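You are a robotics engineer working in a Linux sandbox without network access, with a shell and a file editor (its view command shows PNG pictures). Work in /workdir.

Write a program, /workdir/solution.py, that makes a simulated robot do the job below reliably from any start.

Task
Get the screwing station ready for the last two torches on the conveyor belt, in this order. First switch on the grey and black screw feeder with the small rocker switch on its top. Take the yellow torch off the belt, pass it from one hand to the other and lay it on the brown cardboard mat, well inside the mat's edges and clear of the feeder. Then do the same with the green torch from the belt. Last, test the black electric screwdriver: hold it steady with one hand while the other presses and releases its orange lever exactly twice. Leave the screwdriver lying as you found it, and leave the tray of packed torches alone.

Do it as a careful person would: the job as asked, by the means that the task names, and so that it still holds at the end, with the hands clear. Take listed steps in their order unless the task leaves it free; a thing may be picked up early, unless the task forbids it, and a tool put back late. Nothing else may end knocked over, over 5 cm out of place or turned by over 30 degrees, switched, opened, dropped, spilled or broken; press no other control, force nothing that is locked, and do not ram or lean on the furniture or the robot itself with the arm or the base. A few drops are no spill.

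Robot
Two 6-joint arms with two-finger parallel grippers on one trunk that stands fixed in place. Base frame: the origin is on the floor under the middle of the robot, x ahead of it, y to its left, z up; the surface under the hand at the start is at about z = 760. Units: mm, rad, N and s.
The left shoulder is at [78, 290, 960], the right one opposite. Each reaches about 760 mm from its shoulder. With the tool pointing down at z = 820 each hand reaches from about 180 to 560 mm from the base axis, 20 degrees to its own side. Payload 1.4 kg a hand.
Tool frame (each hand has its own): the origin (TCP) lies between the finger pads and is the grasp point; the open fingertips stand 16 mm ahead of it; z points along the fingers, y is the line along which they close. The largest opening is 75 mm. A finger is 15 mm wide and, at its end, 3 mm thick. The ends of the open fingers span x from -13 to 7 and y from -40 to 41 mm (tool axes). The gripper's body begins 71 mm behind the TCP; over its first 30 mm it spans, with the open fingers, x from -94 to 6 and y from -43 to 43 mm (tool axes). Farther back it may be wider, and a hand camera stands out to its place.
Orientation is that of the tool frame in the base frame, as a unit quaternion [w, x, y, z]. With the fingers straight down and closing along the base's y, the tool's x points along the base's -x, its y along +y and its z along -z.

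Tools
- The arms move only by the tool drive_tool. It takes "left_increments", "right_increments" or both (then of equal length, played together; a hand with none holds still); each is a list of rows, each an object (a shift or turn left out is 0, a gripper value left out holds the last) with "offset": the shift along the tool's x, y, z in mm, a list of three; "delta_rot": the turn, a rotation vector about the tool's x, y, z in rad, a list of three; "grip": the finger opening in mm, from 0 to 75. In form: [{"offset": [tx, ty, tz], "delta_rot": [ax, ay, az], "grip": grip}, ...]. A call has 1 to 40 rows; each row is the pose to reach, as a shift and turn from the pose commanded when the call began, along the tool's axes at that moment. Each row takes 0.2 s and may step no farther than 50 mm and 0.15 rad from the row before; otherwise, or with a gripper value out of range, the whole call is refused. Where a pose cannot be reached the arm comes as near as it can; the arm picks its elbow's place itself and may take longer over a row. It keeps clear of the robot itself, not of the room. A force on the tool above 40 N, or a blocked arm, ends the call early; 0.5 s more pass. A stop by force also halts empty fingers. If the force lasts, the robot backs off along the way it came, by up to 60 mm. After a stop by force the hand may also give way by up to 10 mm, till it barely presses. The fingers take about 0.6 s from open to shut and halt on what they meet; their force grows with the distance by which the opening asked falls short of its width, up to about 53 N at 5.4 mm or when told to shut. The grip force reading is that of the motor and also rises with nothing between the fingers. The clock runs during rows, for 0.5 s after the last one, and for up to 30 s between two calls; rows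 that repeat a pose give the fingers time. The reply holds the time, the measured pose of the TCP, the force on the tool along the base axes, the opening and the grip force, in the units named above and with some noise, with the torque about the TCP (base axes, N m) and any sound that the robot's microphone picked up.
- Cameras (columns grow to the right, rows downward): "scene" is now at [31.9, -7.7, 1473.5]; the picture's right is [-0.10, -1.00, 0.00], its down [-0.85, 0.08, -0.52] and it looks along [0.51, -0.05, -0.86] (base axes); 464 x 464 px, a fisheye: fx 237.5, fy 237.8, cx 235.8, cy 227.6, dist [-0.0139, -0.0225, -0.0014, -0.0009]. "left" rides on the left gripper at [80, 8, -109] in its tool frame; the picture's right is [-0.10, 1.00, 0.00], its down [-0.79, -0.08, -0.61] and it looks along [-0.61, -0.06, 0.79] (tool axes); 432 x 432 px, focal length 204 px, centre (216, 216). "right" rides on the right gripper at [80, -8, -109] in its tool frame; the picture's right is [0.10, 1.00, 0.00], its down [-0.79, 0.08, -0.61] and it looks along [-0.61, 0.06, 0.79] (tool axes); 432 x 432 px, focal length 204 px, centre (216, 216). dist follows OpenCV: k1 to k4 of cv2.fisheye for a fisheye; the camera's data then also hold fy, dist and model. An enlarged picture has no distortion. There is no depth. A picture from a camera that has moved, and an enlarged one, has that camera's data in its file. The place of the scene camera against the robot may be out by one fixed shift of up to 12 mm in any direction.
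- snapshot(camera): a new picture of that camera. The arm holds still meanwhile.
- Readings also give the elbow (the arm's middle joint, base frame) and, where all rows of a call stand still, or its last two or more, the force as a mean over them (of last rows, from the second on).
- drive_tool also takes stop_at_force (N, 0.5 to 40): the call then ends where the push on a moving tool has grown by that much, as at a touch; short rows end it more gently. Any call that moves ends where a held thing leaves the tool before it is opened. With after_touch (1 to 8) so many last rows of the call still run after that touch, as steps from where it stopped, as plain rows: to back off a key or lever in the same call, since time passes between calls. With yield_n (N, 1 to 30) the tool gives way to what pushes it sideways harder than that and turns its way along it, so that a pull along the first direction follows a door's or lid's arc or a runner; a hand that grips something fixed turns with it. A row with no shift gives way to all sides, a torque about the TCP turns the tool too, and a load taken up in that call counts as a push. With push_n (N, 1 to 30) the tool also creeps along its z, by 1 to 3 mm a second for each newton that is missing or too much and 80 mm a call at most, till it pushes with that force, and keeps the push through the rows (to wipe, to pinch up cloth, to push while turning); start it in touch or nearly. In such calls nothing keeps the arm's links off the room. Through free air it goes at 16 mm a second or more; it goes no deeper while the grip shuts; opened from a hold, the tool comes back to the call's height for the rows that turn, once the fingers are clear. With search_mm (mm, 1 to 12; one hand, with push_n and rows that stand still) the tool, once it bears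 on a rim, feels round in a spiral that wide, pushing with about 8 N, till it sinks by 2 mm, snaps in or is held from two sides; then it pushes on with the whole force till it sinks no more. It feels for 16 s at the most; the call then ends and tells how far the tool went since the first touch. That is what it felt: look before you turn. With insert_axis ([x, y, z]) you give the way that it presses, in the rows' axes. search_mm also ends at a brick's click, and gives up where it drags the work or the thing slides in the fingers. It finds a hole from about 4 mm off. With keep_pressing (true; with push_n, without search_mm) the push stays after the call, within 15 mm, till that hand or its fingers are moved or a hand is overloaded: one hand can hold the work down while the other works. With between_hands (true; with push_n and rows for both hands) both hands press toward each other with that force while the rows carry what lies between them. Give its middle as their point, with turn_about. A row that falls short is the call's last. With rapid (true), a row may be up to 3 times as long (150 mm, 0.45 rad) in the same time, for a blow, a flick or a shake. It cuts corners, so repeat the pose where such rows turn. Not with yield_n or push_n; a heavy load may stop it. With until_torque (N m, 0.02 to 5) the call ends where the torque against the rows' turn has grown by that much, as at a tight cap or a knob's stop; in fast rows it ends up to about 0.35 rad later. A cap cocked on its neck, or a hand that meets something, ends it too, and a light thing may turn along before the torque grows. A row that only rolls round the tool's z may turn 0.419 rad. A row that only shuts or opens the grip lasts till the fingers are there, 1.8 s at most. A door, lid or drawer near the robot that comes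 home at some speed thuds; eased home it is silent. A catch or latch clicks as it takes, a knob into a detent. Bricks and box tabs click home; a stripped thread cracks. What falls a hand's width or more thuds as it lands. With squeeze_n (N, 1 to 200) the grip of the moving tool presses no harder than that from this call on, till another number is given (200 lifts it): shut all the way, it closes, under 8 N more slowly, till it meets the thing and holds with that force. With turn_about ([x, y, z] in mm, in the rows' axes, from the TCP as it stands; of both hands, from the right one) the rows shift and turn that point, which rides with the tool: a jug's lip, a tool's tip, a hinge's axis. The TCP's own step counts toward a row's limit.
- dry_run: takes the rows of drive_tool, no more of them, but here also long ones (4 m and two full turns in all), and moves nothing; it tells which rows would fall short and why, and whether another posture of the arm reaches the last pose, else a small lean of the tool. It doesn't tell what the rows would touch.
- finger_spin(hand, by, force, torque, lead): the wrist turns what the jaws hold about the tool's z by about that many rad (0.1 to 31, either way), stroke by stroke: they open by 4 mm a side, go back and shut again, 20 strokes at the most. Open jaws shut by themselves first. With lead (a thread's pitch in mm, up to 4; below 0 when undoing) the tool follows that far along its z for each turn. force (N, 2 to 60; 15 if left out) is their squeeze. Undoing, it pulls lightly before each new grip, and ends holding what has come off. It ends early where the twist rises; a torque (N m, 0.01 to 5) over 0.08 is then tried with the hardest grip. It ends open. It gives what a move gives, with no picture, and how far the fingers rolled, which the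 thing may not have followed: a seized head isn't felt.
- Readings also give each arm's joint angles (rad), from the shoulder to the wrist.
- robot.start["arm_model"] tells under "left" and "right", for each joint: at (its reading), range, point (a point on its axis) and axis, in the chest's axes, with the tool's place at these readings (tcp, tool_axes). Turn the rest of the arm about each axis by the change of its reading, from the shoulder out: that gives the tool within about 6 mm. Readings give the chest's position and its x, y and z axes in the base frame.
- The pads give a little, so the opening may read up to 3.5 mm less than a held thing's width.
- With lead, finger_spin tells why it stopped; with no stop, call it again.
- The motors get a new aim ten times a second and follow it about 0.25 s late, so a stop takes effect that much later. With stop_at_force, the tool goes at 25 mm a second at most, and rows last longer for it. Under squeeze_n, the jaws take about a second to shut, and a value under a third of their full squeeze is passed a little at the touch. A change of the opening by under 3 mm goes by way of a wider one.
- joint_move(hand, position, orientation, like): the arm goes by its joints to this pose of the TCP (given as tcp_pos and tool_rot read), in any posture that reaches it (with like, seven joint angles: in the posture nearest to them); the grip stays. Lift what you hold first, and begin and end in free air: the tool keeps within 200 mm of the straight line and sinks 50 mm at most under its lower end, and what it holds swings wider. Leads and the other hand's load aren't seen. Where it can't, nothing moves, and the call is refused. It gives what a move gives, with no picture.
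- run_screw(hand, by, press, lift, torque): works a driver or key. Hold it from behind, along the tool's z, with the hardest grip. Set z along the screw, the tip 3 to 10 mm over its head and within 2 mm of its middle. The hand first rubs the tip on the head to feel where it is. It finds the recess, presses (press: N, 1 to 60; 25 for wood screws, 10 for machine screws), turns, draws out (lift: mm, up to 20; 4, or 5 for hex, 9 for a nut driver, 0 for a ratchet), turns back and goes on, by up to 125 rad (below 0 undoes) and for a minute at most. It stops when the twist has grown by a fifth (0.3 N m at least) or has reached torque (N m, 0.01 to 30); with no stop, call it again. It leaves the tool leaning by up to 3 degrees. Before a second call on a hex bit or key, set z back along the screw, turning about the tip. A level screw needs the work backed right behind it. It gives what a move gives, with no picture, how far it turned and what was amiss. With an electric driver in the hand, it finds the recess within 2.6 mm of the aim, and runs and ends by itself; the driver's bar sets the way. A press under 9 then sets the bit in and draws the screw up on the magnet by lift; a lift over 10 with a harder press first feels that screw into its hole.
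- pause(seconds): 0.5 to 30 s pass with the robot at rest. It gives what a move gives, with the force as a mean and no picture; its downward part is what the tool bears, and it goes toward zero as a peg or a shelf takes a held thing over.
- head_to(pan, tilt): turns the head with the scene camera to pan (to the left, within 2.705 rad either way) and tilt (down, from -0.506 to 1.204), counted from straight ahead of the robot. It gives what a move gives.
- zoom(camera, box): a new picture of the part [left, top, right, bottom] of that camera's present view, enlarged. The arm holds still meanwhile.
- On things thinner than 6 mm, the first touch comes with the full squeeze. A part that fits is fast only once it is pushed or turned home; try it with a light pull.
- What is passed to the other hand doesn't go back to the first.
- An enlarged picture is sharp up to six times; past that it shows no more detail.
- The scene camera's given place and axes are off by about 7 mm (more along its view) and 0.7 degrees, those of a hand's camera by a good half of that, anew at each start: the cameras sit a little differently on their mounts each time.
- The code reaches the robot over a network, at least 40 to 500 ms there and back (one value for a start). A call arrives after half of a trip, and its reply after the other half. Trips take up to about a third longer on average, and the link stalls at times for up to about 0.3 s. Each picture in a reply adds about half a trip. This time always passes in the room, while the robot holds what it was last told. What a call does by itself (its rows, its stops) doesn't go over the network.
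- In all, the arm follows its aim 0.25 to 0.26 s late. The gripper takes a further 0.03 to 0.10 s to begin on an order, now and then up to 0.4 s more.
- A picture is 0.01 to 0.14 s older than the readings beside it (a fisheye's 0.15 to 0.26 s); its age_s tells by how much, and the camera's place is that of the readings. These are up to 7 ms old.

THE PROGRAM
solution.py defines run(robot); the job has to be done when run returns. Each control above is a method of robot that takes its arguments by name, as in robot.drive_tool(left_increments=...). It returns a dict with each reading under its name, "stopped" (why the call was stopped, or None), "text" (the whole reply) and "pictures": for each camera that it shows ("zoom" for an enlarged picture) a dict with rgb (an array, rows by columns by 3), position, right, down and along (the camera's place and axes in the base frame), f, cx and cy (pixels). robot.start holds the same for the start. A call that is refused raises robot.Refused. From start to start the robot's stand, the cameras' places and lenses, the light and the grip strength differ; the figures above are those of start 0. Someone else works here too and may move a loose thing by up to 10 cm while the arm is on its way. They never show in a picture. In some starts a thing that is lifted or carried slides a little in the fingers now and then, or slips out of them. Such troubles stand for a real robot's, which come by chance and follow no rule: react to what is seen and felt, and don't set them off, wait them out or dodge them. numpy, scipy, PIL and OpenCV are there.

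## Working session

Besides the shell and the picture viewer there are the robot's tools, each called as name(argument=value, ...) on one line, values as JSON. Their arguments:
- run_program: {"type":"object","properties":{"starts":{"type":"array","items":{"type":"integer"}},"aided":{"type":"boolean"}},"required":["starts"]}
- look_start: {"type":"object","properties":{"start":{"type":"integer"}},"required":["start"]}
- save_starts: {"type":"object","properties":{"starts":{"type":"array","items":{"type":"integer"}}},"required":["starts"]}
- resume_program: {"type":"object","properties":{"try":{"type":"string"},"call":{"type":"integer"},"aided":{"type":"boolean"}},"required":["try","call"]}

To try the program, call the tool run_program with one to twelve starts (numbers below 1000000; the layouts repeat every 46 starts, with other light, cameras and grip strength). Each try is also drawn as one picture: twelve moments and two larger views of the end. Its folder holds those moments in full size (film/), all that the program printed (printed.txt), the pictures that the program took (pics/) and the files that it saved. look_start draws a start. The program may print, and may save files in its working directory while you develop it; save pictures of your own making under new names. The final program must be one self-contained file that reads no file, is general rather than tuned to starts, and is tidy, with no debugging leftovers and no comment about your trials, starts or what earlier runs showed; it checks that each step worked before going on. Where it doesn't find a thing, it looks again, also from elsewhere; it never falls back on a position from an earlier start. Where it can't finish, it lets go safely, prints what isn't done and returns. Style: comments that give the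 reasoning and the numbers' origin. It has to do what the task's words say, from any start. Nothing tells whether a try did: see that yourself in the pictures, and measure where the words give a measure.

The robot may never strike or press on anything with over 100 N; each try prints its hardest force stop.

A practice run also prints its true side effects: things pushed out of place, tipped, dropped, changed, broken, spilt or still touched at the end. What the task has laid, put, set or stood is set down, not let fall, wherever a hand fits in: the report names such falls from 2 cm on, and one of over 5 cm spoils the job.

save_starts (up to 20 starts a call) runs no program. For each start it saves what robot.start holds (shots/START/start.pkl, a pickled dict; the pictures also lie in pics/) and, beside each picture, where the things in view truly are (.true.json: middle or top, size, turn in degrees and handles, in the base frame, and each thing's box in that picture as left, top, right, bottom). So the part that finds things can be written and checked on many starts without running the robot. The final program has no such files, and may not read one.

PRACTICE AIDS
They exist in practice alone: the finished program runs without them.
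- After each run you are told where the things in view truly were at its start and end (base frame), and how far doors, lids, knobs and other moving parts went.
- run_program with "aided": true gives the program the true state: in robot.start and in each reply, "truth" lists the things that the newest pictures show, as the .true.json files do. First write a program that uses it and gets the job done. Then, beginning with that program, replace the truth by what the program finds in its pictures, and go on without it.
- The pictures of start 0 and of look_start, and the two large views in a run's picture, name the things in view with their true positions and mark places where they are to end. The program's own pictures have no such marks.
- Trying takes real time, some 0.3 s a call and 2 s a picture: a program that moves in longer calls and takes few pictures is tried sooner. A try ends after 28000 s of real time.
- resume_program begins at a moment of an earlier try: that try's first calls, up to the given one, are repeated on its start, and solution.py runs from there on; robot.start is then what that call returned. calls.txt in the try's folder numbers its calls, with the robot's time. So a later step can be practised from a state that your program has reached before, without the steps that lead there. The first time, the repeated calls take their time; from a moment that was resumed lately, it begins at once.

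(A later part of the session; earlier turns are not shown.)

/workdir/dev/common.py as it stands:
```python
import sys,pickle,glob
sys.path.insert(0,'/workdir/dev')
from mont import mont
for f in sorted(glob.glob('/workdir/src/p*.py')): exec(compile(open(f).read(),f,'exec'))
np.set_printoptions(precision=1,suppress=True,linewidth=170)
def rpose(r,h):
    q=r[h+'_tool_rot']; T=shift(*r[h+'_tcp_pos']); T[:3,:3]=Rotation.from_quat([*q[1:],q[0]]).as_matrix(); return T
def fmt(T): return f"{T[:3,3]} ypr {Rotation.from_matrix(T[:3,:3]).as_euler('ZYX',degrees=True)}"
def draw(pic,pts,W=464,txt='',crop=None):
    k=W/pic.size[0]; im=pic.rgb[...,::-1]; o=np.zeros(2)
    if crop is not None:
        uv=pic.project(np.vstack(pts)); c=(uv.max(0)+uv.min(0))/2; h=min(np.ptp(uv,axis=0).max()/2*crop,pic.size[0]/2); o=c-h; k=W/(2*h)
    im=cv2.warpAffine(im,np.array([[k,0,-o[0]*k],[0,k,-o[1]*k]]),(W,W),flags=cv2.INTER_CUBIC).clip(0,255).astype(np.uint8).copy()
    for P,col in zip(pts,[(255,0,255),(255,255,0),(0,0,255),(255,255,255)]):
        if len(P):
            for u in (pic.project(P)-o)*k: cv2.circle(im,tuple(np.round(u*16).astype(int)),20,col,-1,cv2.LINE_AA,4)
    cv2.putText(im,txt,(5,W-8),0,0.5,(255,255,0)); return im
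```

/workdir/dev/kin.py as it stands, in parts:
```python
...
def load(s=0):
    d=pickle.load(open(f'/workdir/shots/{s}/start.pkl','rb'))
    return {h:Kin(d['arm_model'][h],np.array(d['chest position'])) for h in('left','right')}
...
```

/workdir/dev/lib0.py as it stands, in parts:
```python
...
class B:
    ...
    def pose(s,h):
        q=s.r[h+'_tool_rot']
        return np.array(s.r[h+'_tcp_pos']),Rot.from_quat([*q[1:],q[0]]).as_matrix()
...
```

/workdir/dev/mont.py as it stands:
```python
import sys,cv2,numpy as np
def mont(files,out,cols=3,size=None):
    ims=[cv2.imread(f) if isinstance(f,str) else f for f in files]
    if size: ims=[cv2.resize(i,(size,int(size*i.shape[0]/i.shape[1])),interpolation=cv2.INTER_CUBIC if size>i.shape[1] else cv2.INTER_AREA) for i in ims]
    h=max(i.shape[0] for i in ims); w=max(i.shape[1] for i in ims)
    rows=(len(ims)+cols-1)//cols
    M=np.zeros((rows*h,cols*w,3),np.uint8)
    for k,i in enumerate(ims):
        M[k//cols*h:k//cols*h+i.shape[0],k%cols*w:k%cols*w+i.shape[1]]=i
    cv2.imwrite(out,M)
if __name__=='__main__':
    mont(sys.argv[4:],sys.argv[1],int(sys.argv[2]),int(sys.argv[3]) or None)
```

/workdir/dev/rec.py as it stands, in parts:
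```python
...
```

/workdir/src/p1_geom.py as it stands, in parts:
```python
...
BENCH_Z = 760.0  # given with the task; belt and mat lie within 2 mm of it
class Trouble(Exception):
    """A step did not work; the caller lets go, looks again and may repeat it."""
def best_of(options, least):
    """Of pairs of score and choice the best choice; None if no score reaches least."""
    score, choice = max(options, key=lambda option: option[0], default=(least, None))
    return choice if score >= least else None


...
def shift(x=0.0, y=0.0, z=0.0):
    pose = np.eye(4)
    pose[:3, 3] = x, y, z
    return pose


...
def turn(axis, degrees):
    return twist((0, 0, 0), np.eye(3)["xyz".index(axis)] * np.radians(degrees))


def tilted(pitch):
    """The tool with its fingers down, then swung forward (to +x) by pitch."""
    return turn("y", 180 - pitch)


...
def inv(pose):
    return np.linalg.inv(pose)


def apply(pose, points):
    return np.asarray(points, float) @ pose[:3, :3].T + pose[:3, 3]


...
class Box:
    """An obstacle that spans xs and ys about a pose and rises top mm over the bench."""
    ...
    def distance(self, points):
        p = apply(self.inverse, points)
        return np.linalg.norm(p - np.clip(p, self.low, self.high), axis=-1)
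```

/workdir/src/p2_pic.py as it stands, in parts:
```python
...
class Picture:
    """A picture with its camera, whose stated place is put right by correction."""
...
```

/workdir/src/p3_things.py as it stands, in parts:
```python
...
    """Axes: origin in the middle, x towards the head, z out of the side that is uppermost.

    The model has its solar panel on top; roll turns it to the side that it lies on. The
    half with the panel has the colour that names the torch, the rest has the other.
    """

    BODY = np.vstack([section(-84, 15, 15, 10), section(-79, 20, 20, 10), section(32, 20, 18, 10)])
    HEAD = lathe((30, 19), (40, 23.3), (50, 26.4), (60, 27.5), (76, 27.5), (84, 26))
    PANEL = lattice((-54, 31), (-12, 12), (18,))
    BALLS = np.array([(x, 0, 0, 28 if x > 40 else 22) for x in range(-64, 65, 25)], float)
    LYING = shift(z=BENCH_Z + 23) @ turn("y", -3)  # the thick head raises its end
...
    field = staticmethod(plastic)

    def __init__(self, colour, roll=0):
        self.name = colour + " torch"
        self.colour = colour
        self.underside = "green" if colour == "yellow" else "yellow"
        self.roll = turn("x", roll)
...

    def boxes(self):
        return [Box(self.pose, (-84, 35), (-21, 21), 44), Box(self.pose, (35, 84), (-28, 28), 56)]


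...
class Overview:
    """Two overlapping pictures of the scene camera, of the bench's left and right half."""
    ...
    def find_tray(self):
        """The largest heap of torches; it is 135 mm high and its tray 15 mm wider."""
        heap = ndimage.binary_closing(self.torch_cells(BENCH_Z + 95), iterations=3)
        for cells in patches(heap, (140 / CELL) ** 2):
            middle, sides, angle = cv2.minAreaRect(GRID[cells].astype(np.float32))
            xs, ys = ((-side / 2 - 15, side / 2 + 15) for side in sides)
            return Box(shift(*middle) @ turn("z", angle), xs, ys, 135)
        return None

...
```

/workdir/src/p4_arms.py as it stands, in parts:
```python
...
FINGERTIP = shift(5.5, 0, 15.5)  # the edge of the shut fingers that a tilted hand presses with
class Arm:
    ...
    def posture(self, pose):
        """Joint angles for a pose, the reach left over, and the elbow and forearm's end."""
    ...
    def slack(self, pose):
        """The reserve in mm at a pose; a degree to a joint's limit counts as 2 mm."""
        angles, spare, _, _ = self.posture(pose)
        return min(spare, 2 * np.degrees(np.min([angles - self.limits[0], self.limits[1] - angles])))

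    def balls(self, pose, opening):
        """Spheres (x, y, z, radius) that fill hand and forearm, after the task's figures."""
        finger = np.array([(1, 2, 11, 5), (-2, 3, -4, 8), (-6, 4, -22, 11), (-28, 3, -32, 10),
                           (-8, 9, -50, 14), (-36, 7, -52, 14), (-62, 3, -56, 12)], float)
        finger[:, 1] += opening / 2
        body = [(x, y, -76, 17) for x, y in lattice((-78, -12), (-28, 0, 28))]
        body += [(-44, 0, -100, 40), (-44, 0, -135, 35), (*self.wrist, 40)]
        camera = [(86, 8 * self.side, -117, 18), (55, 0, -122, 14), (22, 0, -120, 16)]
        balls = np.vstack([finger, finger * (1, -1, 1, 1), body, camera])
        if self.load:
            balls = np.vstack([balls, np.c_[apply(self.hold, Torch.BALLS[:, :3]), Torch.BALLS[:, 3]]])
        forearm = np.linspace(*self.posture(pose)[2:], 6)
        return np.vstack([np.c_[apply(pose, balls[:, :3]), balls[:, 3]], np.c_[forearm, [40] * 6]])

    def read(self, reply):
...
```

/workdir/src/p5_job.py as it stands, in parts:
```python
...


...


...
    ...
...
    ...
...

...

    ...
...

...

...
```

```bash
            ray = unit((end, near[near[:, 0] > end - 0.012, 1].mean(), 1))
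            across.append(np.eye(3) - np.outer(ray, ray))
        # The camera is where the two sight lines, drawn back from the tips, come closest.
        place = np.linalg.solve(sum(across), sum(a @ tip for a, tip in zip(across, tips)))
        if np.linalg.norm(place - eye) > 18 or np.linalg.norm(across[0] @ (place - tips[0])) > 1.2:
            return False
        self.mount = place - eye
        return True

    def see(self, thing, guess, doubt):
        """A thing's pose by the hand's camera, from a guess that is good to doubt mm."""
        pic = self.look(apply(guess, thing.EXTENT), doubt + 6)
        pose, found = fit(pic, thing, guess, (doubt / 2,) * 3 + thing.SWAY, doubt)
        if found < 0.6 or not thing.looks_right(pic, pose) or gap(pose, guess)[0] > 1.5 * doubt + 5:
            raise Trouble(f"the {thing.name} is not where it was seen")
        return pose

    def close_in(self, thing, seen, stance, heights, tolerance):
        """Go down to stance(seen, height) in stages, looking at the thing after each.

        The hand's true tilt is some degrees off, so only a short last leg comes out right.
        """
        for height in heights:
            self.settle(stance(seen, height), tolerance + height / 8)
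            seen = self.see(thing, seen, 14)
        for _ in range(3):
            if gap(self.pose, stance(seen, heights[-1]))[0] < 2 * tolerance:
                return seen
            self.settle(stance(seen, heights[-1]), tolerance)
            seen = self.see(thing, seen, 8)
        if gap(self.pose, stance(seen, heights[-1]))[0] > 3.5 * tolerance:
            raise Trouble(f"the {self.name} hand does not get to the {thing.name}")
        return seen

    def check_hold(self):
        """See how the torch sits now. The flat fingers only let it slide and pitch."""
        if not 30 < self.opening < 50:
            raise Trouble(f"the {self.name} hand does not hold the {self.load.name}")
        pic = self.look(apply(self.pose @ self.hold, Torch.EXTENT), 25)
        options = []
        for pitch in (0, -10, 10, -22, 22):
            pose, found = fit(pic, self.load, self.pose @ turn("y", pitch) @ self.hold,
                              (8, 1, 5, 2, 6, 1.5))
            options.append((found, inv(self.pose) @ pose))
            if found > 0.85:
                break
        self.hold = best_of([*options, (0.5, self.hold)], 0)

    def lower(self):
        """Sink until the load rests: the hand then stops following its aim."""
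        heights = [self.pose[2, 3]]
        self.move(shift(z=-18) @ self.aim, speed=5)
        for count in range(1, 22):
            self.move(shift(z=-4) @ self.aim, speed=2)
            heights.append(self.pose[2, 3])
            under_way = heights[0] - heights[-1] > 15 or count > 6  # not just sticking joints
            if count > 3 and under_way and heights[-4] - heights[-1] < 4:
                return
        raise Trouble("nothing bears the torch")

    def press(self, contact, way):
        """Push along way through the pose contact until it clicks, then draw back.

        Steps of 2 mm add about 3 N each. The lever needs 8 N and the screwdriver slides
        at 20 N, so the push is given up in between.
        """
        start, rest, clicked = self.pose, self.force, False
        for _ in range(22):
            aside = (contact - self.pose)[:3, 3]
            aside -= way * (aside @ way)
            self.move(shift(*(2 * way + np.clip(0.5 * aside, -1, 1))) @ self.aim, speed=1.5)
            if clicked:  # one step past the click makes sure of it
                break
            clicked = self.clicked
            if (rest - self.force) @ way > 16 or (self.pose - contact)[:3, 3] @ way > 14:
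                break
        deepest = self.pose
        self.settle(shift(*-6 * way) @ start, 4)
        return clicked, deepest


E
cat > src/p5_job.py <<'E'
# ------------------------------------------------------------------ the job

GAPE = 64  # opening round a torch (40 mm) or the screwdriver (37 mm)

# Grips on a torch: place along it, heading of the fingers, pitch. For the pass the hands
# lean apart in a V, one at either end of the flat-sided body; upright, their bodies clash.
AT_TAIL, AT_NECK = (-62, 0, 44), (18, 180, 41)
AT_MIDDLE = [(0, yaw, pitch) for pitch in (35, 20, 5) for yaw in (180, 0)]


def torch_stance(grip):
    along, yaw, pitch = grip
    return lambda torch, height: (torch @ shift(along, 0, 2) @ turn("z", yaw)
                                  @ shift(-0.4 * height, 0, height) @ tilted(pitch))


def holding_stance(screwdriver, height):
    """Astride the body just ahead of the lever, coming from the bit so the ring is in view."""
    return (screwdriver @ turn("x", roll_to_top(screwdriver)) @ shift(68 + 0.8 * height, 0, 3 + height)
            @ turn("z", 180) @ tilted(40))


def lever_stance(lean, yaw, pitch):
    """The fingertip over the lever's middle; lean 1 is square to it, 0 is from above."""
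    return lambda screwdriver, height: (
        screwdriver @ shift(-0.3 * max(height - 10, 0), 0, 24.5 + height)
        @ turn("x", (1 - lean) * roll_to_top(screwdriver)) @ turn("z", yaw) @ tilted(pitch)
        @ inv(FINGERTIP))


def rocker_stance(feeder, pitch):
    """The fingertip over the mark, 2 mm outward, so that its 7 mm stay clear of the pivot."""
    return lambda mark, height: (shift(*mark[:3, 3]) @ turn("z", heading(feeder[:3, 0]))
                                 @ shift(0, -2, height) @ tilted(pitch) @ inv(FINGERTIP))


class Station:
    """The bench as last seen, and the steps of the job."""

    LOOKOUTS = ((0.0, 0.95, 0), (0.25, 0.85, 90), (-0.25, 1.05, 160))  # pan, tilt, hands wider
    TRUNK = Box(shift(), (-200, 160), (-400, 400), 140)

    def __init__(self, robot):
        self.robot = robot
        self.arms = [Arm(robot, "left"), Arm(robot, "right")]
        self.torches = [Torch("yellow"), Torch("green")]
        self.feeder, self.screwdriver = Feeder(), Screwdriver()
        self.mat = self.tray = self.scene = self.lookout = None
        self.presses = 0

    # ---- looking

    def survey(self, *needed):
        """Find things with the scene camera, from other lookouts too if one is missing."""
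        for lookout in self.LOOKOUTS:
            pan, tilt, wider = lookout
            for arm in self.arms:
                self.park(arm, wider)
            if lookout != self.lookout:
                self.robot.head_to(pan=pan, tilt=tilt)
                self.robot.pause(seconds=0.5)
                self.scene = Picture(self.robot.snapshot(camera="scene")["pictures"]["scene"])
                self.lookout = lookout
            boxes = [self.scene.box_round(lattice((220, 780), ys, (BENCH_Z,)), 0)
                     for ys in ((-110, 500), (-500, 110))]
            found = self.take_in(Overview(*(
                Picture(self.robot.zoom(camera="scene", box=box)["pictures"]["zoom"]) for box in boxes)))
            missing = [thing.name for thing in needed if thing not in found]
            if not missing:
                return
        raise Trouble("cannot find the " + " and the ".join(missing))

    def take_in(self, view):
        """Note where things are in an overview; gives those that were found."""
        if self.mat is None or self.tray is None:
            self.mat, self.tray = view.find_mat(), view.find_tray()
        if self.mat is None or self.tray is None:
            return []
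        found = []
        for thing, pose in ((self.feeder, view.find_feeder()), (self.screwdriver, view.find_screwdriver())):
            if pose is not None:
                thing.pose = pose
                found.append(thing)
        # At first sight a torch is named by its top and must lie off the mat. Later it may
        # have rolled over, so the one that has stayed put claims its patch first.
        claims = []
        for number, patch in enumerate(view.find_torches(self.tray)):
            for torch in self.torches:
                new = torch.pose is None
                seen = view.recognise(torch.colour, patch, (0,) if new else (0, 90, 180, 270))
                if seen and not (new and self.inside_mat(patch[None, :3, 3]) > 0):
                    claims.append((gap(patch, shift() if new else torch.pose)[0], number, torch, seen))
        taken = []
        for _, number, torch, seen in sorted(claims, key=lambda claim: claim[0]):
            if torch not in found and number not in taken:
                torch.pose, torch.roll = seen.pose, seen.roll
                found.append(torch)
                taken.append(number)
        return found

    # ---- finding room

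    def other(self, arm):
        return self.arms[arm is self.arms[0]]

    def obstacles(self, but=None):
        things = [thing for thing in (self.feeder, self.screwdriver, *self.torches)
                  if thing is not but and thing.pose is not None
                  and all(thing is not arm.load for arm in self.arms)]
        return [self.TRUNK, *[self.tray] * bool(self.tray), *(b for t in things for b in t.boxes())]

    def inside_mat(self, points):
        return sample(self.mat, ((points[..., :2] - GRID[0, 0]) / CELL)[..., ::-1]).min()

    def room(self, pose, boxes):
        """How far a torch under this pose would lie from the mat's edges and from boxes."""
        rim = np.vstack([lattice((-84, -40, 0), (-20, 20), (0,)), lattice((45, 84), (-27, 27), (0,))])
        rim = apply(pose, rim) * (1, 1, 0)
        return min(self.inside_mat(rim), *(box.distance(rim).min() for box in boxes))

    def ease(self, arm, poses, boxes, opening, balls=None):
        """The least reserve in mm over some poses: in reach, and to boxes and balls."""
        least = min(arm.slack(pose) for pose in poses) - 10
        if least < 0:
            return least - 100
        own = np.vstack([arm.balls(pose, opening) for pose in poses])
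        distances = [box.distance(own[:, :3]) for box in boxes]
        if balls is not None:
            distances.append(np.min(cdist(own[:, :3], balls[:, :3]) - balls[:, 3], axis=1))
        return min(least, np.min(np.min(distances, axis=0) - own[:, 3]))

    def travel(self, arm, goal, grip=None):
        """Go to a pose on the lowest way that keeps 30 mm, or what its ends have, from all."""
        other = self.other(arm)
        scene = self.obstacles(), max(arm.opening, grip or 0), other.balls(other.pose, other.opening)
        wanted = min(30, self.ease(arm, [arm.aim, goal], *scene) - 2)
        options = []
        for lift in (0, 30, 60, 100, 140, 180):
            top = min(arm.aim[2, 3], goal[2, 3]) + lift
            stops = [shift(z=top - end[2, 3]) @ end for end in (arm.aim, goal) if end[2, 3] < top]
            path = path_through([arm.aim, *stops, goal], 20, 6)
            # Near either end the way can be no freer than that end is.
            reserve = min(self.ease(arm, [pose], *scene)
                          - min(30, wanted + 0.1 * min(gap(pose, arm.aim)[0], gap(pose, goal)[0]))
                          for pose in path)
            options.append((reserve, stops))
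            if reserve >= 0:
                break
        stops = best_of(options, -22)
        if stops is None:
            raise Trouble(f"no free way for the {arm.name} hand")
        arm.move(*stops, goal, speed=16 if arm.load else 28, grip=grip)

    def park(self, arm, wider=0, pitch=55):
        """Hold a hand high ahead of its shoulder, outside the scene camera's view of the work."""
        goal = shift(440, arm.side * (370 + wider), BENCH_Z + 260) @ tilted(pitch)
        if max(gap(arm.aim, goal)) > 3:
            self.travel(arm, goal)

    def mat_middle(self):
        """The point of the mat that is farthest from its edges, the feeder and the tray."""
        points = np.insert(GRID, 2, 0, axis=2)
        room = np.min([self.mat, *(box.distance(points) for box in (self.tray, *self.feeder.boxes()))], 0)
        return GRID[room > room.max() - 8].mean(0)

    def plan_grip(self, torch, pose, arms, grips):
        """The first of these arms and grips that has room, else the one with the most."""
        boxes = self.obstacles(torch)
        return best_of([(min(12, self.ease(arm, [torch_stance(grip)(pose, h) for h in (0, 45, 100)],
                                           boxes, GAPE)), (arm, grip))
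                        for grip in grips for arm in arms], 3)

    def plan_pass(self, torch, giver, grip):
        """Where to hold the torch out: with room for both hands, low, and over free mat."""
        boxes, middle, options = self.obstacles(torch), self.mat_middle(), []
        stances = torch_stance(grip), torch_stance(AT_NECK if grip == AT_TAIL else AT_TAIL)
        for x, y, height, yaw in lattice(range(-40, 121, 40), range(-80, 81, 40), (75, 105, 140),
                                         range(45, 106, 15)):
            pose = shift(*(middle + (x, y)), BENCH_Z + height) @ turn("z", grip[1] + giver.side * (yaw - 180))
            ease = min(self.ease(arm, [stance(pose, 0), stance(pose, 90)], boxes, GAPE)
                       for arm, stance in zip((giver, self.other(giver)), stances))
            if ease > 10:
                options.append((min(ease, 38) + 0.2 * min(self.room(pose, boxes), 30)
                                - 0.2 * height - 0.04 * np.hypot(x, y), pose))
        return best_of(options, -np.inf)

    def plan_spot(self, arm):
        """Where to lay the torch: as far from edges and other things as the hand allows."""
        torch, boxes, middle, spots = arm.load, self.obstacles(), self.mat_middle(), {}
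        for yaw, along, across in itertools.product(range(0, 360, 15), (-30, -15, 0, 15, 30),
                                                    range(-75, 76, 15)):
            pose = shift(*middle) @ turn("z", yaw) @ shift(along, across) @ Torch.LYING
            room = self.room(pose, boxes)
            if room > 15:
                tool = pose @ inv(arm.hold)
                ease = self.ease(arm, [tool, shift(z=50) @ tool], boxes, GAPE)
                if ease > 8:
                    spots[yaw, along, across] = room + min(ease, 25), pose
        options = list(spots.values())
        if not torch.taker:  # only put down to be taken up again with a grip fit for the pass
            options = [(score + 100 * bool(self.plan_grip(torch, pose, self.arms, [AT_TAIL])), pose)
                       for (_, along, _), (score, pose) in spots.items() if along == 0]
        elif torch is self.torches[0]:  # leave a good spot 90 mm beside it, on the belt's side
            options = [(min(score, spots.get((yaw, along, across + step), (0,))[0])
                        + 0.01 * score - 0.05 * (pose[0, 3] - middle[0]), pose)
                       for (yaw, along, across), (score, pose) in spots.items() for step in (-90, 90)]
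        spot = best_of(options, -np.inf)
        if spot is None:
            raise Trouble("no room on the mat")
        return spot

    # ---- handling

    def reach_for(self, arm, thing, stance, heights, tolerance, grip):
        """Hover over a thing that the scene camera found, then close in on it by sight."""
        self.travel(arm, stance(thing.pose, heights[0]), grip)
        seen = arm.see(thing, thing.pose, 40)
        if np.linalg.norm((arm.offset + (thing.pose - seen)[:3, 3])[:2]) > 45:
            raise Trouble(f"the {thing.name} has been moved")
        return arm.close_in(thing, arm.agree(seen, thing.pose), stance, heights[1:], tolerance)

    def take_hold(self, arm, torch, seen):
        """Shut the fingers, which centres and squares the torch between them."""
        hold = inv(arm.pose) @ seen
        arm.grip(0)
        if not 33 < arm.opening < 47:
            raise Trouble(f"the {arm.name} hand missed the {torch.name}")
        across = np.array([0, np.sign(hold[1, 1]), 0])
        hold = twist((0, 0, 0), np.cross(hold[:3, 1], across)) @ hold
        hold[1, 3] = 0
        arm.load, arm.hold = torch, hold

    def draw_back(self, arm):
        """Up, and a little back the way that the fingers lean."""
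        arm.move(shift(*-40 * arm.aim[:2, 2], 80) @ arm.aim, speed=12)

    def pick_up(self, torch, arm, grip):
        seen = self.reach_for(arm, torch, torch_stance(grip), (100, 48, 0), 2.5, GAPE)
        self.take_hold(arm, torch, seen)
        arm.move(shift(z=55) @ arm.pose)
        arm.check_hold()

    def pass_over(self, giver, grip, meeting):
        torch, taker, stance = giver.load, self.other(giver), torch_stance(grip)
        self.travel(giver, meeting @ inv(giver.hold))
        giver.check_hold()
        giver.settle(meeting @ inv(giver.hold), 6)
        self.travel(taker, stance(meeting, 90), 75)
        seen = taker.see(torch, giver.pose @ giver.hold, 45)
        seen = taker.close_in(torch, seen, stance, (48, 0), 2.5)
        self.take_hold(taker, torch, seen)
        giver.load = None
        giver.grip(GAPE)
        taker.grip(0)
        taker.check_hold()
        torch.taker = taker
        self.draw_back(giver)
        self.park(giver)

    def lay_down(self, arm):
        """Lay the held torch on the mat; gives its pose as the hand reckons it."""
        spot = self.plan_spot(arm)
        self.travel(arm, shift(z=50) @ spot @ inv(arm.hold))
        arm.check_hold()
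        arm.settle(shift(z=40) @ spot @ inv(arm.hold), 4)
        return self.set_down(arm)

    def set_down(self, arm):
        arm.lower()
        torch, arm.load = arm.load, None
        torch.pose = arm.pose @ arm.hold
        arm.move(shift(z=5) @ arm.aim, speed=3)  # takes the push off, so the hand won't dip
        arm.grip(GAPE)
        self.draw_back(arm)
        return torch.pose

    def let_go(self):
        """After trouble: empty hands draw back first, then a held torch is put down."""
        reply = self.robot.pause(seconds=0.5)
        for arm in self.arms:
            arm.read(reply)
            if arm.opening < 20:
                arm.load = None
        for arm in sorted(self.arms, key=lambda arm: (bool(arm.load), arm.opening)):
            if arm.load and not self.other(arm).load:
                self.lay_down(arm)
            elif arm.pose[2, 3] < BENCH_Z + 180:
                arm.load = None
                if 5 < arm.opening < GAPE - 5:
                    arm.grip(GAPE)
                self.draw_back(arm)
            self.park(arm)

    # ---- the steps

    def get_ready(self):
        for arm in self.arms:
            for wider, pitch in ((0, 55), (60, 65), (120, 48)):
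                self.park(arm, wider, pitch)
                if arm.calibrate():
                    break
        self.survey(self.feeder, self.screwdriver, *self.torches)

    def switch_on(self):
        """The marked end of the rocker stands 12 degrees up when off and as far down when on."""
        feeder = self.feeder
        stances = [rocker_stance(feeder.pose, pitch) for pitch in (15, 20, 25, 30, 35)]
        choice = best_of([(min(30, *(arm.slack(stance(feeder.pose, h)) for h in (0, 60))), (arm, stance))
                          for arm in self.arms[::-1] for stance in stances], 8)
        if choice is None:
            raise Trouble("the switch is out of reach")
        arm, stance = choice
        mark = self.reach_for(arm, feeder, stance, (60, 25, 9), 1.2, 0)
        clicked, _ = arm.press(stance(mark, 0), np.array([0, 0, -1.0]))
        tipped = roll_to_top(mark) - roll_to_top(arm.see(feeder, mark @ turn("x", 12), 10))
        if not (clicked or tipped > 15):
            raise Trouble("the rocker has not tipped")
        self.draw_back(arm)

    def move_torch(self, torch):
        choice = meeting = None
        if not torch.taker:
            choice = self.plan_grip(torch, torch.pose, self.arms, [AT_TAIL, AT_NECK])
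            meeting = self.plan_pass(torch, *choice) if choice else None
        if meeting is None:  # passed already and so kept in that hand, or in too tight a place
            choice = self.plan_grip(torch, torch.pose, [torch.taker] if torch.taker else self.arms, AT_MIDDLE)
        if choice is None:
            raise Trouble(f"no hand can get at the {torch.name}")
        arm, grip = choice
        self.pick_up(torch, arm, grip)
        if meeting is not None:
            self.pass_over(arm, AT_NECK if grip == AT_TAIL else AT_TAIL, meeting)
            arm = torch.taker
        laid = self.lay_down(arm)
        self.survey(torch)
        if gap(laid, torch.pose)[0] < 35:
            arm.agree(laid, torch.pose)
        if not torch.taker:
            raise Trouble(f"the {torch.name} has yet to be passed")
        if not self.lies_well(torch):
            raise Trouble(f"the {torch.name} lies too near an edge or the feeder")

    def lies_well(self, torch):
        return self.room(torch.pose, self.feeder.boxes()) > 25

    def plan_test(self):
        """Which hand holds the screwdriver, and the freest stance for the other."""
        pose, boxes, options = self.screwdriver.pose, self.obstacles(self.screwdriver), []
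        for holder in self.arms:
            holding = self.ease(holder, [holding_stance(pose, h) for h in (0, 90)], boxes, GAPE)
            balls = holder.balls(holding_stance(pose, 0), 35)
            for lean, yaw, pitch in lattice((0.2, 0.45, 0.7), range(-40, 41, 10), (36, 40, 44)):
                stance = lever_stance(lean, yaw, pitch)
                ease = self.ease(self.other(holder), [stance(pose, h) for h in (0, 60)], boxes, 0, balls)
                if min(ease, holding) > 2:
                    options.append((min(ease, 22) + 3 * lean - 0.03 * abs(yaw) - 0.1 * pitch, (holder, stance)))
        return best_of(options, -np.inf)

    def test_screwdriver(self):
        """Each press that takes gives one click; the count lasts over all attempts."""
        if self.presses >= 2:
            return
        tool = self.screwdriver
        choice = self.plan_test()
        if choice is None:
            raise Trouble("no room for both hands at the screwdriver")
        holder, stance = choice
        presser = self.other(holder)
        self.reach_for(holder, tool, holding_stance, (90, 42, 0), 1.5, GAPE)
        holder.grip(0, squeeze=35)
        if not 28 < holder.opening < 43:
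            raise Trouble("the screwdriver is not in the fingers")
        seen = self.reach_for(presser, tool, stance, (60, 28, 10), 1.2, 0)
        while True:
            if not presser.press(stance(seen, 0), -seen[:3, 2])[0]:
                raise Trouble("the lever did not click")
            self.presses += 1
            if self.presses == 2:
                break
            seen = presser.close_in(tool, seen, stance, (10,), 1.2)
        self.draw_back(presser)
        self.park(presser)
        holder.grip(GAPE)
        self.draw_back(holder)
        self.park(holder)


def run(robot):
    station = Station(robot)
    yellow, green = station.torches
    steps = [("look round", station.get_ready, ()),
             ("switch on the feeder", station.switch_on, (station.feeder,)),
             ("pass the yellow torch and lay it on the mat", lambda: station.move_torch(yellow), (yellow,)),
             ("pass the green torch and lay it on the mat", lambda: station.move_torch(green), (green,)),
             ("test the screwdriver", station.test_screwdriver, (station.screwdriver,))]
    failures = 0
    while steps and failures < 7:
        name, step, needed = steps[0]
        try:
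            if failures:
                station.let_go()
            if needed:
                station.survey(*needed)
            step()
            print("Done:", name)
            steps, failures = steps[1:], 0
        except Trouble as trouble:
            print(f"Trouble ({name}): {trouble}")
            failures += 1
    if steps:
        station.let_go()
        print("Not done:", "; ".join(name for name, _, _ in steps))
E
python3 - <<'E'
p='/workdir/src/p3_things.py'; s=open(p).read()
s=s.replace('''class Torch:''','''class Thing:
    """What fit and the hands need to know of a thing."""

    EXTENT = None  # points that a picture of it should take in
    GRAIN = None  # how exact its model is, mm
    SWAY = (5, 5, 5)  # how far its angles may be off in a hand's view
    pose = None

    def looks_right(self, pic, pose):
        return True


class Torch(Thing):''').replace("class Feeder:","class Feeder(Thing):").replace("class Screwdriver:","class Screwdriver(Thing):")
s=s.replace("    GRAIN = 0.55  # how exact the model is, mm\n","    EXTENT, GRAIN = np.vstack([BODY, HEAD]), 0.55\n")
s=s.replace("    GRAIN = 0.12\n    field = staticmethod(redness)\n    pose = None\n","    EXTENT, GRAIN, SWAY = MARK, 0.12, (15, 3, 3)\n    field = staticmethod(redness)\n")
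s=s.replace("    GRAIN = 0.35\n    field = staticmethod(redness)\n    pose = None\n","    EXTENT, GRAIN = np.vstack([LEVER, RING]), 0.35\n    field = staticmethod(redness)\n")
s=s.replace('''        return right[facing].mean() if facing.any() else 0.0
''','''        return (right[facing].sum() + 1) / (facing.sum() + 1)

    def looks_right(self, pic, pose):
        end_on = abs(unit(apply(inv(pose), pic.eye))[0]) > 0.9  # no spots to judge by
        return end_on or self.likeness(pic, pose) > 0.6
''')
open(p,'w').write(s)
p='/workdir/src/p1_geom.py'; s=open(p).read()
s=s.replace("from scipy.spatial.transform","from scipy.spatial.distance import cdist\nfrom scipy.spatial.transform")
open(p,'w').write(s)
E
cat > src/p0_doc.py <<'E'
"""Get the screwing station ready: feeder on, two torches passed and laid, screwdriver tested.

The scene camera finds things to about 2 cm, anew before every step, since they may be
moved. Each hand then closes in by its own camera, fitting the thing's outline, so that
only the place of the thing against the fingers counts and the arm's errors drop out.
A step that goes wrong raises Trouble; the hands then let go safely and it is tried again.
"""

E
cat > dev/rec.py <<'E'


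# ======== development recorder
import pickle as _pk, time as _tm, traceback as _tb
np.set_printoptions(precision=1,suppress=True,linewidth=200)
_LOG=[]; _FITS=[]; _OUT=[]; _T={'t':0,'truth':[]}
def _f(T): return f"{T[:3,3]}{Rotation.from_matrix(T[:3,:3]).as_euler('ZYX',degrees=True)}"
def _p(*a): _OUT.append(f"{len(_LOG):3d} {_T['t']:5.1f} "+' '.join(map(str,a)))
_print=print
def print(*a): _p('##',*a); (a[0]!='Done:') and _print(*a)
class _Rec:
    def __init__(s,r): s.r=r; s.start=r.start; s.Refused=r.Refused
    def __getattr__(s,n):
        def call(**k):
            r=getattr(s.r,n)(**k); _LOG.append((n,k,r)); _T['t']=r.get('t',_T['t'])
            if r.get('truth') and n in('zoom','snapshot'): _T['truth']=r['truth']
            x=[l for l in r['text'].split('\n') if not l.startswith(('t:','left_','right_','chest','head pan','left joints','right joints','taken'))]
            if x: _p('TEXT',x)
            return r
        return call
_fit=fit
def fit(pic,thing,guess,spread,reach=0):
    pose,q=_fit(pic,thing,guess,spread,reach)
    if pic.fingers:
        _FITS.append(dict(n=len(_LOG),eye=pic.eye,name=thing.name,roll=getattr(thing,'roll',None),guess=guess,pose=pose,q=q,spread=spread,reach=reach,tool=_T['arm'].pose,opening=_T['arm'].opening,arm=_T['arm'].name,offset=_T['arm'].offset))
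        _p('  fit',len(_FITS)-1,_T['arm'].name[0],thing.name[:6],'q %.2f'%q,'like %.2f'%thing.likeness(pic,pose) if isinstance(thing,Torch) else '',_f(shift(*-_T['arm'].offset)@pose),'d',_f(inv(guess)@pose))
    return pose,q
def _wrap(cls,name,pre=None,post=None):
    f=getattr(cls,name)
    def g(s,*a,**k):
        pre and pre(s,*a,**k); n=len(_LOG); t=_tm.process_time(); r=f(s,*a,**k); _T['n']=len(_LOG)-n; _T['cpu']=round(_tm.process_time()-t,1); post and post(s,r,*a,**k); return r
    setattr(cls,name,g)
_wrap(Arm,'look',lambda s,*a:_T.update(arm=s))
_wrap(Arm,'calibrate',None,lambda s,r:_p('calib',s.name,r,s.mount))
_wrap(Arm,'agree',None,lambda s,r,*a:_p('offset',s.name,s.offset))
_wrap(Arm,'settle',None,lambda s,r,g,t:_p('  settle',s.name[0],_T['n'],'err',(s.pose-g)[:3,3],'lag',(s.pose-s.aim)[:3,3],'F',s.force))
_wrap(Arm,'grip',None,lambda s,r,*a,**k:_p('grip',s.name,a,s.opening,s.pose[:3,3]-s.offset,'F',s.force))
def _tr(s): return ' '.join(f"{np.array(r[s.name+'_tcp_pos'])[2]:.1f}/{r[s.name+'_wrist_force'][2]:.0f}" for n,k,r in _LOG[-_T['n']:] if n=='drive_tool')
_wrap(Arm,'lower',None,lambda s,r,*a:_p('lower',_tr(s),'torch',_f(s.pose@s.hold)))
_wrap(Arm,'press',None,lambda s,r,c,w:_p('press',r[0],'deepest',(r[1]-c)[:3,3],_tr(s)))
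_wrap(Station,'take_in',None,lambda s,r,v:_p('survey',_T['cpu'],*[f"{t.name[:6]} {t.pose[:2,3]} {heading(t.pose[:3,0]):.0f} r{-roll_to_top(t.pose@getattr(t,'roll',np.eye(4))):.0f}" for t in r]))
_wrap(Station,'plan_pass',None,lambda s,r,t,g,gr:_p('plan_pass',_T['cpu'],g.name,gr,r is not None and _f(r),'mid',s.mat_middle()))
_wrap(Station,'plan_spot',None,lambda s,r,*a:_p('plan_spot',_T['cpu'],_f(r),'room %.0f'%s.room(r,s.obstacles())))
_run=run
def run(robot):
    try: _run(_Rec(robot))
    except Exception: _p(_tb.format_exc()); _print(_tb.format_exc()[-600:])
    finally:
        if not getattr(robot,'replay',0):
            _pk.dump(dict(start=robot.start,log=_LOG,fits=_FITS),open('log.pkl','wb')); open('dbg.txt','w').write('\n'.join(_OUT)+'\n')
E
cat > dev/mk.sh <<'E'
#!/bin/sh
cd /workdir; if [ "$1" = final ]; then cat src/p*.py > solution.py; else cat src/p*.py dev/rec.py $2 > solution.py; fi; python3 -m py_compile solution.py && wc -l solution.py; rm -rf __pycache__
E
chmod +x dev/mk.sh; dev/mk.sh
cat > dev/t2.py <<'E'
from common import *
import time
from ik2 import A
class R: Refused=KeyError
for s in range(5):
    R.start=pickle.load(open(f'shots/{s}/start.pkl','rb')); st=Station(R)
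    e=pickle.load(open(f'runs/007_start{s}/log.pkl','rb'))[-1]; pic=Picture(e['pic']); st.take_in(Overview(pic,pic)); M=st.mat_middle(); Z=shift(*-M)
    l,r=st.arms; print(s,'mid',M,e['truth']['taped cardboard mat']['top'],'yellow',st.torches[0].pose[:2,3]-M)
    if s==0:
        for a in st.arms:
            T=shift(400,50,850)@turn('z',-a.side*100)@tilted(45)@turn('x',10); q,sp=A[a.name].solve(T[:3,3],T[:3,:3]); print(q-A[a.name].range[:,0],A[a.name].range[:,1]-q,sp,'\n',a.posture(T)[0]-a.limits[0],a.limits[1]-a.posture(T)[0],a.slack(T))
    print(' switch',[[round(min(a.slack(rocker_stance(st.feeder.pose,p)(st.feeder.pose,h)) for h in(0,60))) for p in(15,20,25,30,35)] for a in st.arms])
    for t in st.torches:
        t0=time.time(); a,g=st.plan_grip(t,t.pose,st.arms,[AT_TAIL,AT_NECK]); B=st.obstacles(t)
        m=st.plan_pass(t,a,g); o=st.other(a); g2=AT_NECK if g==AT_TAIL else AT_TAIL
        print(' ',t.name,a.name,g,'ease %.0f'%st.ease(a,[torch_stance(g)(t.pose,h) for h in(0,45,100)],B,GAPE),'pass',fmt(Z@m),'ease %.0f %.0f room %.0f'%(st.ease(a,[torch_stance(g)(m,h) for h in(0,90)],B,GAPE),st.ease(o,[torch_stance(g2)(m,h) for h in (0,90)],B,GAPE),st.room(m,B)),round(time.time()-t0,1))
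        t0=time.time(); o.load=t; o.hold=inv(torch_stance(g2)(np.eye(4),0)); t.taker=o; p=st.plan_spot(o); print('     spot',fmt(Z@p),'room %.0f ease %.0f'%(st.room(p,B),st.ease(o,[p@inv(o.hold)],B,GAPE)),round(time.time()-t0,1)); o.load=None; t.pose=p
    h,f=st.plan_test(); d=st.screwdriver; print('  test',h.name,[c.cell_contents for c in f.__closure__],st.ease(h,[holding_stance(d.pose,x) for x in(0,90)],st.obstacles(d),GAPE),st.ease(st.other(h),[f(d.pose,x) for x in(0,60)],st.obstacles(d),0,h.balls(holding_stance(d.pose,0),35)))
E
python3 dev/t2.py 2>&1 | sed 's/np.float64//g'
```

```text
1236 solution.py
0 mid [380.99 156.08] [385.0, 170.0, 762.0] yellow [237.02  -7.41]
[3.   2.21 1.48 2.48 0.74 0.66] [2.6  1.38 1.54 0.59 2.34 3.46] 101.4684092480685 
 [2.6  2.21 1.48 2.48 2.34 3.46] [3.   1.38 1.54 0.59 0.74 0.66] 67.85158582403642
[3.26 2.09 1.76 1.73 0.98 1.24] [2.34 1.51 1.26 1.35 2.09 2.88] 147.4145217291117 
 [3.26 2.09 1.76 1.73 0.98 1.24] [2.34 1.51 1.26 1.35 2.09 2.88] 112.35110507466712
 switch [[-143, -126, -108, -90, -72], [-28, -9, 10, 30, 50]]
  yellow torch left (-62, 0, 44) ease 57 pass [-40. -80. 835.] ypr [-105.    0.    0.] ease 20 33 room 0 0.3
     spot [  6.72  32.86 783.  ] ypr [-165.   -3.    0.] room 70 ease 31 0.5
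  green torch left (-62, 0, 44) ease 6 pass [  0. -80. 835.] ypr [-105.    0.    0.] ease 14 19 room 4 0.3
     spot [ 33.9  -68.56 783.  ] ypr [-165.   -3.    0.] room 46 ease 19 0.2
  test left [(0.45), (40.0), (0.0)] 15.282321006366061 26.200893371341216
1 mid [331.26  96.51] [335.0, 120.0, 762.0] yellow [231.46 -15.47]
 switch [[-146, -131, -115, -100, -84], [30, 47, 63, 78, 93]]
  yellow torch left (-62, 0, 44) ease 46 pass [-40. -80. 835.] ypr [-120.    0.    0.] ease 22 31 room 2 0.3
     spot [-21.21  42.43 783.  ] ypr [-135.   -3.    0.] room 37 ease 26 0.5
Traceback (most recent call last):
  File "/workdir/dev/t2.py", line 14, in <module>
    t0=time.time(); a,g=st.plan_grip(t,t.pose,st.arms,[AT_TAIL,AT_NECK]); B=st.obstacles(t)
                    ^^^
TypeError: cannot unpack non-iterable NoneType object
```

```bash
cd /workdir && python3 - <<'E'
p='/workdir/src/p3_things.py'; s=open(p).read()
s=s.replace('''"""The largest heap of torches; it is 135 mm high and its tray 15 mm wider."""''','''"""The largest heap of torches; it is 135 mm high and overhangs its tray."""''')
s=s.replace("((-side / 2 - 15, side / 2 + 15) for side in sides)","((-side / 2, side / 2) for side in sides)")
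open(p,'w').write(s)
p='/workdir/src/p5_job.py'; s=open(p).read()
s=s.replace("@ shift(0, -2, height) @ tilted(pitch) @ inv(FINGERTIP))","@ shift(-0.5 * max(height - 10, 0), -2, height)\n                                 @ tilted(pitch) @ inv(FINGERTIP))")
open(p,'w').write(s)
E
cat > dev/t3.py <<'E'
from common import *
class R: Refused=KeyError
def why(st,a,poses,B,op):
    sl=min(a.slack(p) for p in poses)-10; own=np.vstack([a.balls(p,op) for p in poses]); D=np.array([b.distance(own[:,:3])-own[:,3] for b in B]); i,j=np.unravel_index(D.argmin(),D.shape); n=len(own)//len(poses)
    if sl<D.min():
        p=min(poses,key=a.slack); q,sp,*_=a.posture(p); return '%4.0f %-6s'%(sl,'reach' if abs(sp-10-sl)<1e-6 else 'q%d'%(1+np.minimum(q-a.limits[0],a.limits[1]-q).argmin()))
    return '%4.0f %-6s'%(D.min(),'B%db%d'%(i,j%n))
for s in range(5):
    R.start=pickle.load(open(f'shots/{s}/start.pkl','rb')); st=Station(R)
    e=pickle.load(open(f'runs/007_start{s}/log.pkl','rb'))[-1]; pic=Picture(e['pic']); st.take_in(Overview(pic,pic)); M=st.mat_middle(); Z=shift(*-M); l,r=st.arms
    g=st.torches[1]; print(s,M,g.pose[:2,3]-M,why(st,l,[torch_stance(AT_TAIL)(g.pose,h) for h in(0,45,100)],st.obstacles(g),64),[round(min(r.slack(rocker_stance(st.feeder.pose,p)(st.feeder.pose,h)) for h in(0,60))) for p in(15,20,25,30,35,40)])
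    if s in(0,1):
      B=st.obstacles(st.torches[0])
      for yaw in(-120,-105,-90):
        for x in(80,40,0):
            print('  ',yaw,x,' | '.join(' '.join(why(st,a,[torch_stance(gr)(shift(*(M+(x,y)),835)@turn('z',yaw),h) for h in(0,90)],B,64) for a,gr in((l,AT_TAIL),(r,AT_NECK))) for y in(40,0,-40,-80)))
E
python3 dev/t3.py
```

```text
0 [381.3 164.2] [249.3 107.6]   22 B1b4   [-11, 10, 29, 48, 68, 88]
   -120 80  -86 q4       15 reach  |  -81 q4       14 B3b23  |  -75 q4       -4 B4b23  |  -69 q4      -18 B4b23 
   -120 40  -68 q4       39 reach  |  -56 q4       35 B3b23  |  -47 q4       24 B4b23  |  -40 q4       11 B2b11 
   -120 0  -50 q6       62 reach  |  -38 q6       64 B6b23  |  -27 q4       47 B5b23  |  -19 q4       29 B3b11 
   -105 80  -45 q4        4 reach  |  -31 q4       -2 B2b23  |  -19 q4      -15 B4b23  |   -8 q4      -18 B4b23 
   -105 40  -26 q4       30 reach  |  -17 B1b23     9 B3b23  |   -4 B1b23   -18 B4b23  |    8 q4      -18 B4b23 
   -105 0  -25 q6       49 B3b23  |  -18 B1b23    33 B3b23  |   -8 B1b23    22 B4b23  |   19 q4       19 B4b23 
   -90 80  -18 B1b23   -18 reach  |  -18 B1b23   -12 B2b23  |  -15 B1b23   -18 B2b23  |   25 B1b23   -18 B2b23 
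   -90 40  -18 B1b23    10 reach  |  -18 B1b23    -4 B2b23  |  -18 B1b23   -18 B4b23  |   21 B1b23   -18 B4b23 
   -90 0  -18 B1b23    30 B3b23  |  -18 B1b23     9 B3b23  |  -18 B1b23   -18 B4b23  |   17 B1b23   -18 B4b23 
1 [332.  103.3] [231.8  97.3]   22 B1b4   [36, 51, 66, 80, 95, 109]
   -120 80  -45 q4       48 B3b23  |  -37 q4       16 B3b23  |  -30 q4       -1 B4b23  |  -25 q4      -18 B4b23 
   -120 40  -32 q6       54 B3b23  |  -19 q4       27 B3b23  |  -11 q4       14 B4b23  |   -4 q4        7 B4b23 
   -120 0  -32 q6       75 B6b23  |  -17 q6       59 B3b23  |   -2 q6       47 B5b23  |   10 q4       30 B2b11 
   -105 80   -6 q4       32 B2b23  |    5 q4       -8 B2b23  |   16 q4      -18 B2b23  |   26 q4      -18 B2b23 
   -105 40  -14 B1b24    35 B3b23  |  -14 B1b24    10 B3b23  |  -10 B1b23   -15 B4b23  |   27 B1b23   -18 B4b23 
   -105 0  -18 B1b23    43 B3b23  |  -18 B1b23    23 B3b23  |  -13 B1b23    10 B4b23  |   27 B1b23     7 B4b23 
   -90 80  -18 B1b23    31 B2b23  |  -18 B1b23    -9 B2b23  |  -18 B1b23   -18 B2b23  |   18 B1b23   -18 B2b23 
   -90 40  -18 B1b23    28 B2b23  |  -18 B1b23   -12 B2b23  |  -18 B1b23   -18 B2b23  |   18 B1b23   -18 B2b23 
   -90 0  -18 B1b23    33 B3b23  |  -18 B1b23     9 B3b23  |  -18 B1b23   -18 B4b23  |   18 B1b23   -18 B4b23 
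2 [359.5  65.8] [230.5 100.8]   18 B1b4   [30, 47, 64, 80, 95, 111]
3 [431.  124.5] [240.1 103.6]   18 B1b19  [-35, -15, 5, 26, 47, 68]
4 [368.7 113.5] [232.4 104.1]   20 B1b4   [19, 38, 57, 73, 90, 106]
```

```bash
cd /workdir && python3 - <<'E'
p='/workdir/src/p5_job.py'; s=open(p).read()
a=s.index('    def plan_pass'); b=s.index('    # ---- handling')
s=s[:a]+'''    def plan_pass(self, torch, giver, grip):
        """Where to hold the torch out: with room for both hands, low, and over free mat."""
        boxes, middle = self.obstacles(torch), self.mat_middle()
        stances = torch_stance(grip), torch_stance(OTHER_END[grip])

        def meeting(x, y, height, yaw, pitch, roll):
            return (shift(*(middle + (x, y)), BENCH_Z + height) @ turn("z", giver.side * (yaw - 90))
                    @ turn("y", pitch) @ turn("x", giver.side * roll) @ turn("z", grip[1]))

        def cost(values):
            pose = meeting(*values)
            ease = min(self.ease(arm, [stance(pose, 0), stance(pose, 90)], [*boxes, self.BENCH], GAPE)
                       for arm, stance in zip((giver, self.other(giver)), stances))
            ease = min(ease, clearance(Torch.balls(pose), [*boxes, self.BENCH]))
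            return (np.abs(values) @ (0.02, 0.02, 0.15, 0, 0.25, 0.1)
                    - min(ease, 38) - 0.25 * min(self.room(pose, boxes), 30))

        bounds = [(-60, 100), (-100, 100), (70, 190), (-35, 25), (-15, 15), (0, 20)]
        return meeting(*differential_evolution(cost, bounds, maxiter=40, popsize=8, seed=0, polish=False).x)

    def plan_spot(self, arm):
        """Where to lay the torch: as far from edges and other things as the hand allows."""
        torch, boxes, middle, spots = arm.load, self.obstacles(), self.mat_middle(), {}
        for yaw, along, across in itertools.product(range(0, 360, 15), (-30, -15, 0, 15, 30),
                                                    range(-90, 91, 15)):
            pose = shift(*middle) @ turn("z", yaw) @ shift(along, across) @ Torch.LYING
            room = self.room(pose, boxes)
            if room > 15:
                tool = pose @ inv(arm.hold)
                ease = self.ease(arm, [tool, shift(z=50) @ tool], boxes, GAPE)
                if ease > 8:
                    spots[yaw, along, across] = room + min(ease, 25), pose
        options = list(spots.values())
        if not torch.taker:  # only put down to be taken up again with a grip fit for the pass
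            options = [(score + 100 * bool(self.plan_grip(torch, pose, self.arms, OTHER_END)), pose)
                       for (_, along, _), (score, pose) in spots.items() if along == 0]
        elif torch is self.torches[0]:
            # Leave a good spot 90 mm beside it, and room for the hand that fetches the next.
            waiting = self.torches[1]
            fetcher, grip = self.plan_grip(waiting, waiting.pose, self.arms, OTHER_END) or (arm, AT_TAIL)
            hand = fetcher.balls(torch_stance(grip)(waiting.pose, 0), GAPE)
            options = [(min(score, spots.get((yaw, along, across + step), (0,))[0]) + 0.01 * score
                        + min(clearance(Torch.balls(pose), [], hand), 45), pose)
                       for (yaw, along, across), (score, pose) in spots.items() for step in (-90, 90)]
        spot = best_of(options, -np.inf)
        if spot is None:
            raise Trouble("no room on the mat")
        return spot

'''+s[b:]
s=s.replace('''        own = np.vstack([arm.balls(pose, opening) for pose in poses])
        distances = [box.distance(own[:, :3]) for box in boxes]
        if balls is not None:
            distances.append(np.min(cdist(own[:, :3], balls[:, :3]) - balls[:, 3], axis=1))
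        return min(least, np.min(np.min(distances, axis=0) - own[:, 3]))
''','''        return min(least, clearance(np.vstack([arm.balls(pose, opening) for pose in poses]), boxes, balls))
''')
s=s.replace("AT_MIDDLE = [","OTHER_END = {AT_TAIL: AT_NECK, AT_NECK: AT_TAIL}\nAT_MIDDLE = [")
s=s.replace("AT_NECK if grip == AT_TAIL else AT_TAIL","OTHER_END[grip]").replace("[AT_TAIL, AT_NECK]","OTHER_END")
s=s.replace("    TRUNK = ","    BENCH = Box(shift(), (0, 1000), (-1000, 1000), 2)\n    TRUNK = ")
s=s.replace("(15, 20, 25, 30, 35)]","(15, 20, 25, 30, 35, 40)]")
open(p,'w').write(s)
p='/workdir/src/p1_geom.py'; s=open(p).read()
s=s.replace("from scipy.spatial.distance","from scipy.optimize import differential_evolution\nfrom scipy.spatial.distance")
s+='''def clearance(balls, boxes, others=None):
    """The least distance from spheres (x, y, z, radius) to boxes and to other spheres."""
    distances = [box.distance(balls[:, :3]) for box in boxes]
    if others is not None:
        distances.append(np.min(cdist(balls[:, :3], others[:, :3]) - others[:, 3], axis=1))
    return np.min(np.min(distances, axis=0) - balls[:, 3])


'''
open(p,'w').write(s)
p='/workdir/src/p3_things.py'; s=open(p).read()
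s=s.replace("    BALLS = np.array([(x, 0, 0, 28 if x > 40 else 22) for x in range(-64, 65, 25)], float)\n","")
s=s.replace('''    def boxes(self):
        return [Box(self.pose, (-84, 35)''','''    @staticmethod
    def balls(pose):
        return np.array([(*apply(pose, (x, 0, 0)), 28 if x > 40 else 22) for x in range(-64, 65, 25)])

    def boxes(self):
        return [Box(self.pose, (-84, 35)''')
open(p,'w').write(s)
p='/workdir/src/p4_arms.py'; s=open(p).read()
s=s.replace("np.c_[apply(self.hold, Torch.BALLS[:, :3]), Torch.BALLS[:, 3]]","Torch.balls(self.hold)")
s=s.replace("counts as 2 mm","counts as 3 mm").replace("2 * np.degrees(np.min","3 * np.degrees(np.min")
open(p,'w').write(s)
E
python3 dev/t2.py 2>&1 | sed 's/np.float64//g' | grep -v "switch\|^ *\["
```

```text
0 mid [381.35 164.24] [385.0, 170.0, 762.0] yellow [236.66 -15.56]
  yellow torch left (-62, 0, 44) ease 57 pass [-38.41   4.02 873.88] ypr [-94.79  14.76   9.1 ] ease 40 46 room 67 2.7
     spot [ 38.97 -22.5  783.  ] ypr [-120.   -3.    0.] room 52 ease 22 0.6
  green torch left (-62, 0, 44) ease 22 pass [-58.68 -46.02 868.51] ypr [-109.48   14.67   12.14] ease 39 40 room 24 2.5
     spot [-51.96  30.   783.  ] ypr [-120.   -3.    0.] room 38 ease 25 0.3
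  test left [(0.7), (36.0), (0.0)] 15.282321006366061 24.327253468831792
1 mid [331.95 103.29] [335.0, 120.0, 762.0] yellow [230.77 -22.24]
  yellow torch left (-62, 0, 44) ease 46 pass [-29.62 -45.32 869.72] ypr [-108.08   14.53    2.59] ease 40 39 room 31 2.7
     spot [-60.  30. 783.] ypr [-90.  -3.   0.] room 47 ease 39 0.7
  green torch left (-62, 0, 44) ease 22 pass [ 27.15  26.73 919.81] ypr [-79.62   1.27   1.44] ease 38 38 room 31 2.6
     spot [ 60.  30. 783.] ypr [-90.  -3.   0.] room 47 ease 21 0.3
  test left [(0.2), (36.0), (-10.0)] 11.063726172994734 15.540130541296627
2 mid [359.49  65.78] [385.0, 70.0, 762.0] yellow [102.55 278.97]
Traceback (most recent call last):
  File "/workdir/dev/t2.py", line 14, in <module>
    t0=time.time(); a,g=st.plan_grip(t,t.pose,st.arms,[AT_TAIL,AT_NECK]); B=st.obstacles(t)
                    ^^^
TypeError: cannot unpack non-iterable NoneType object
```

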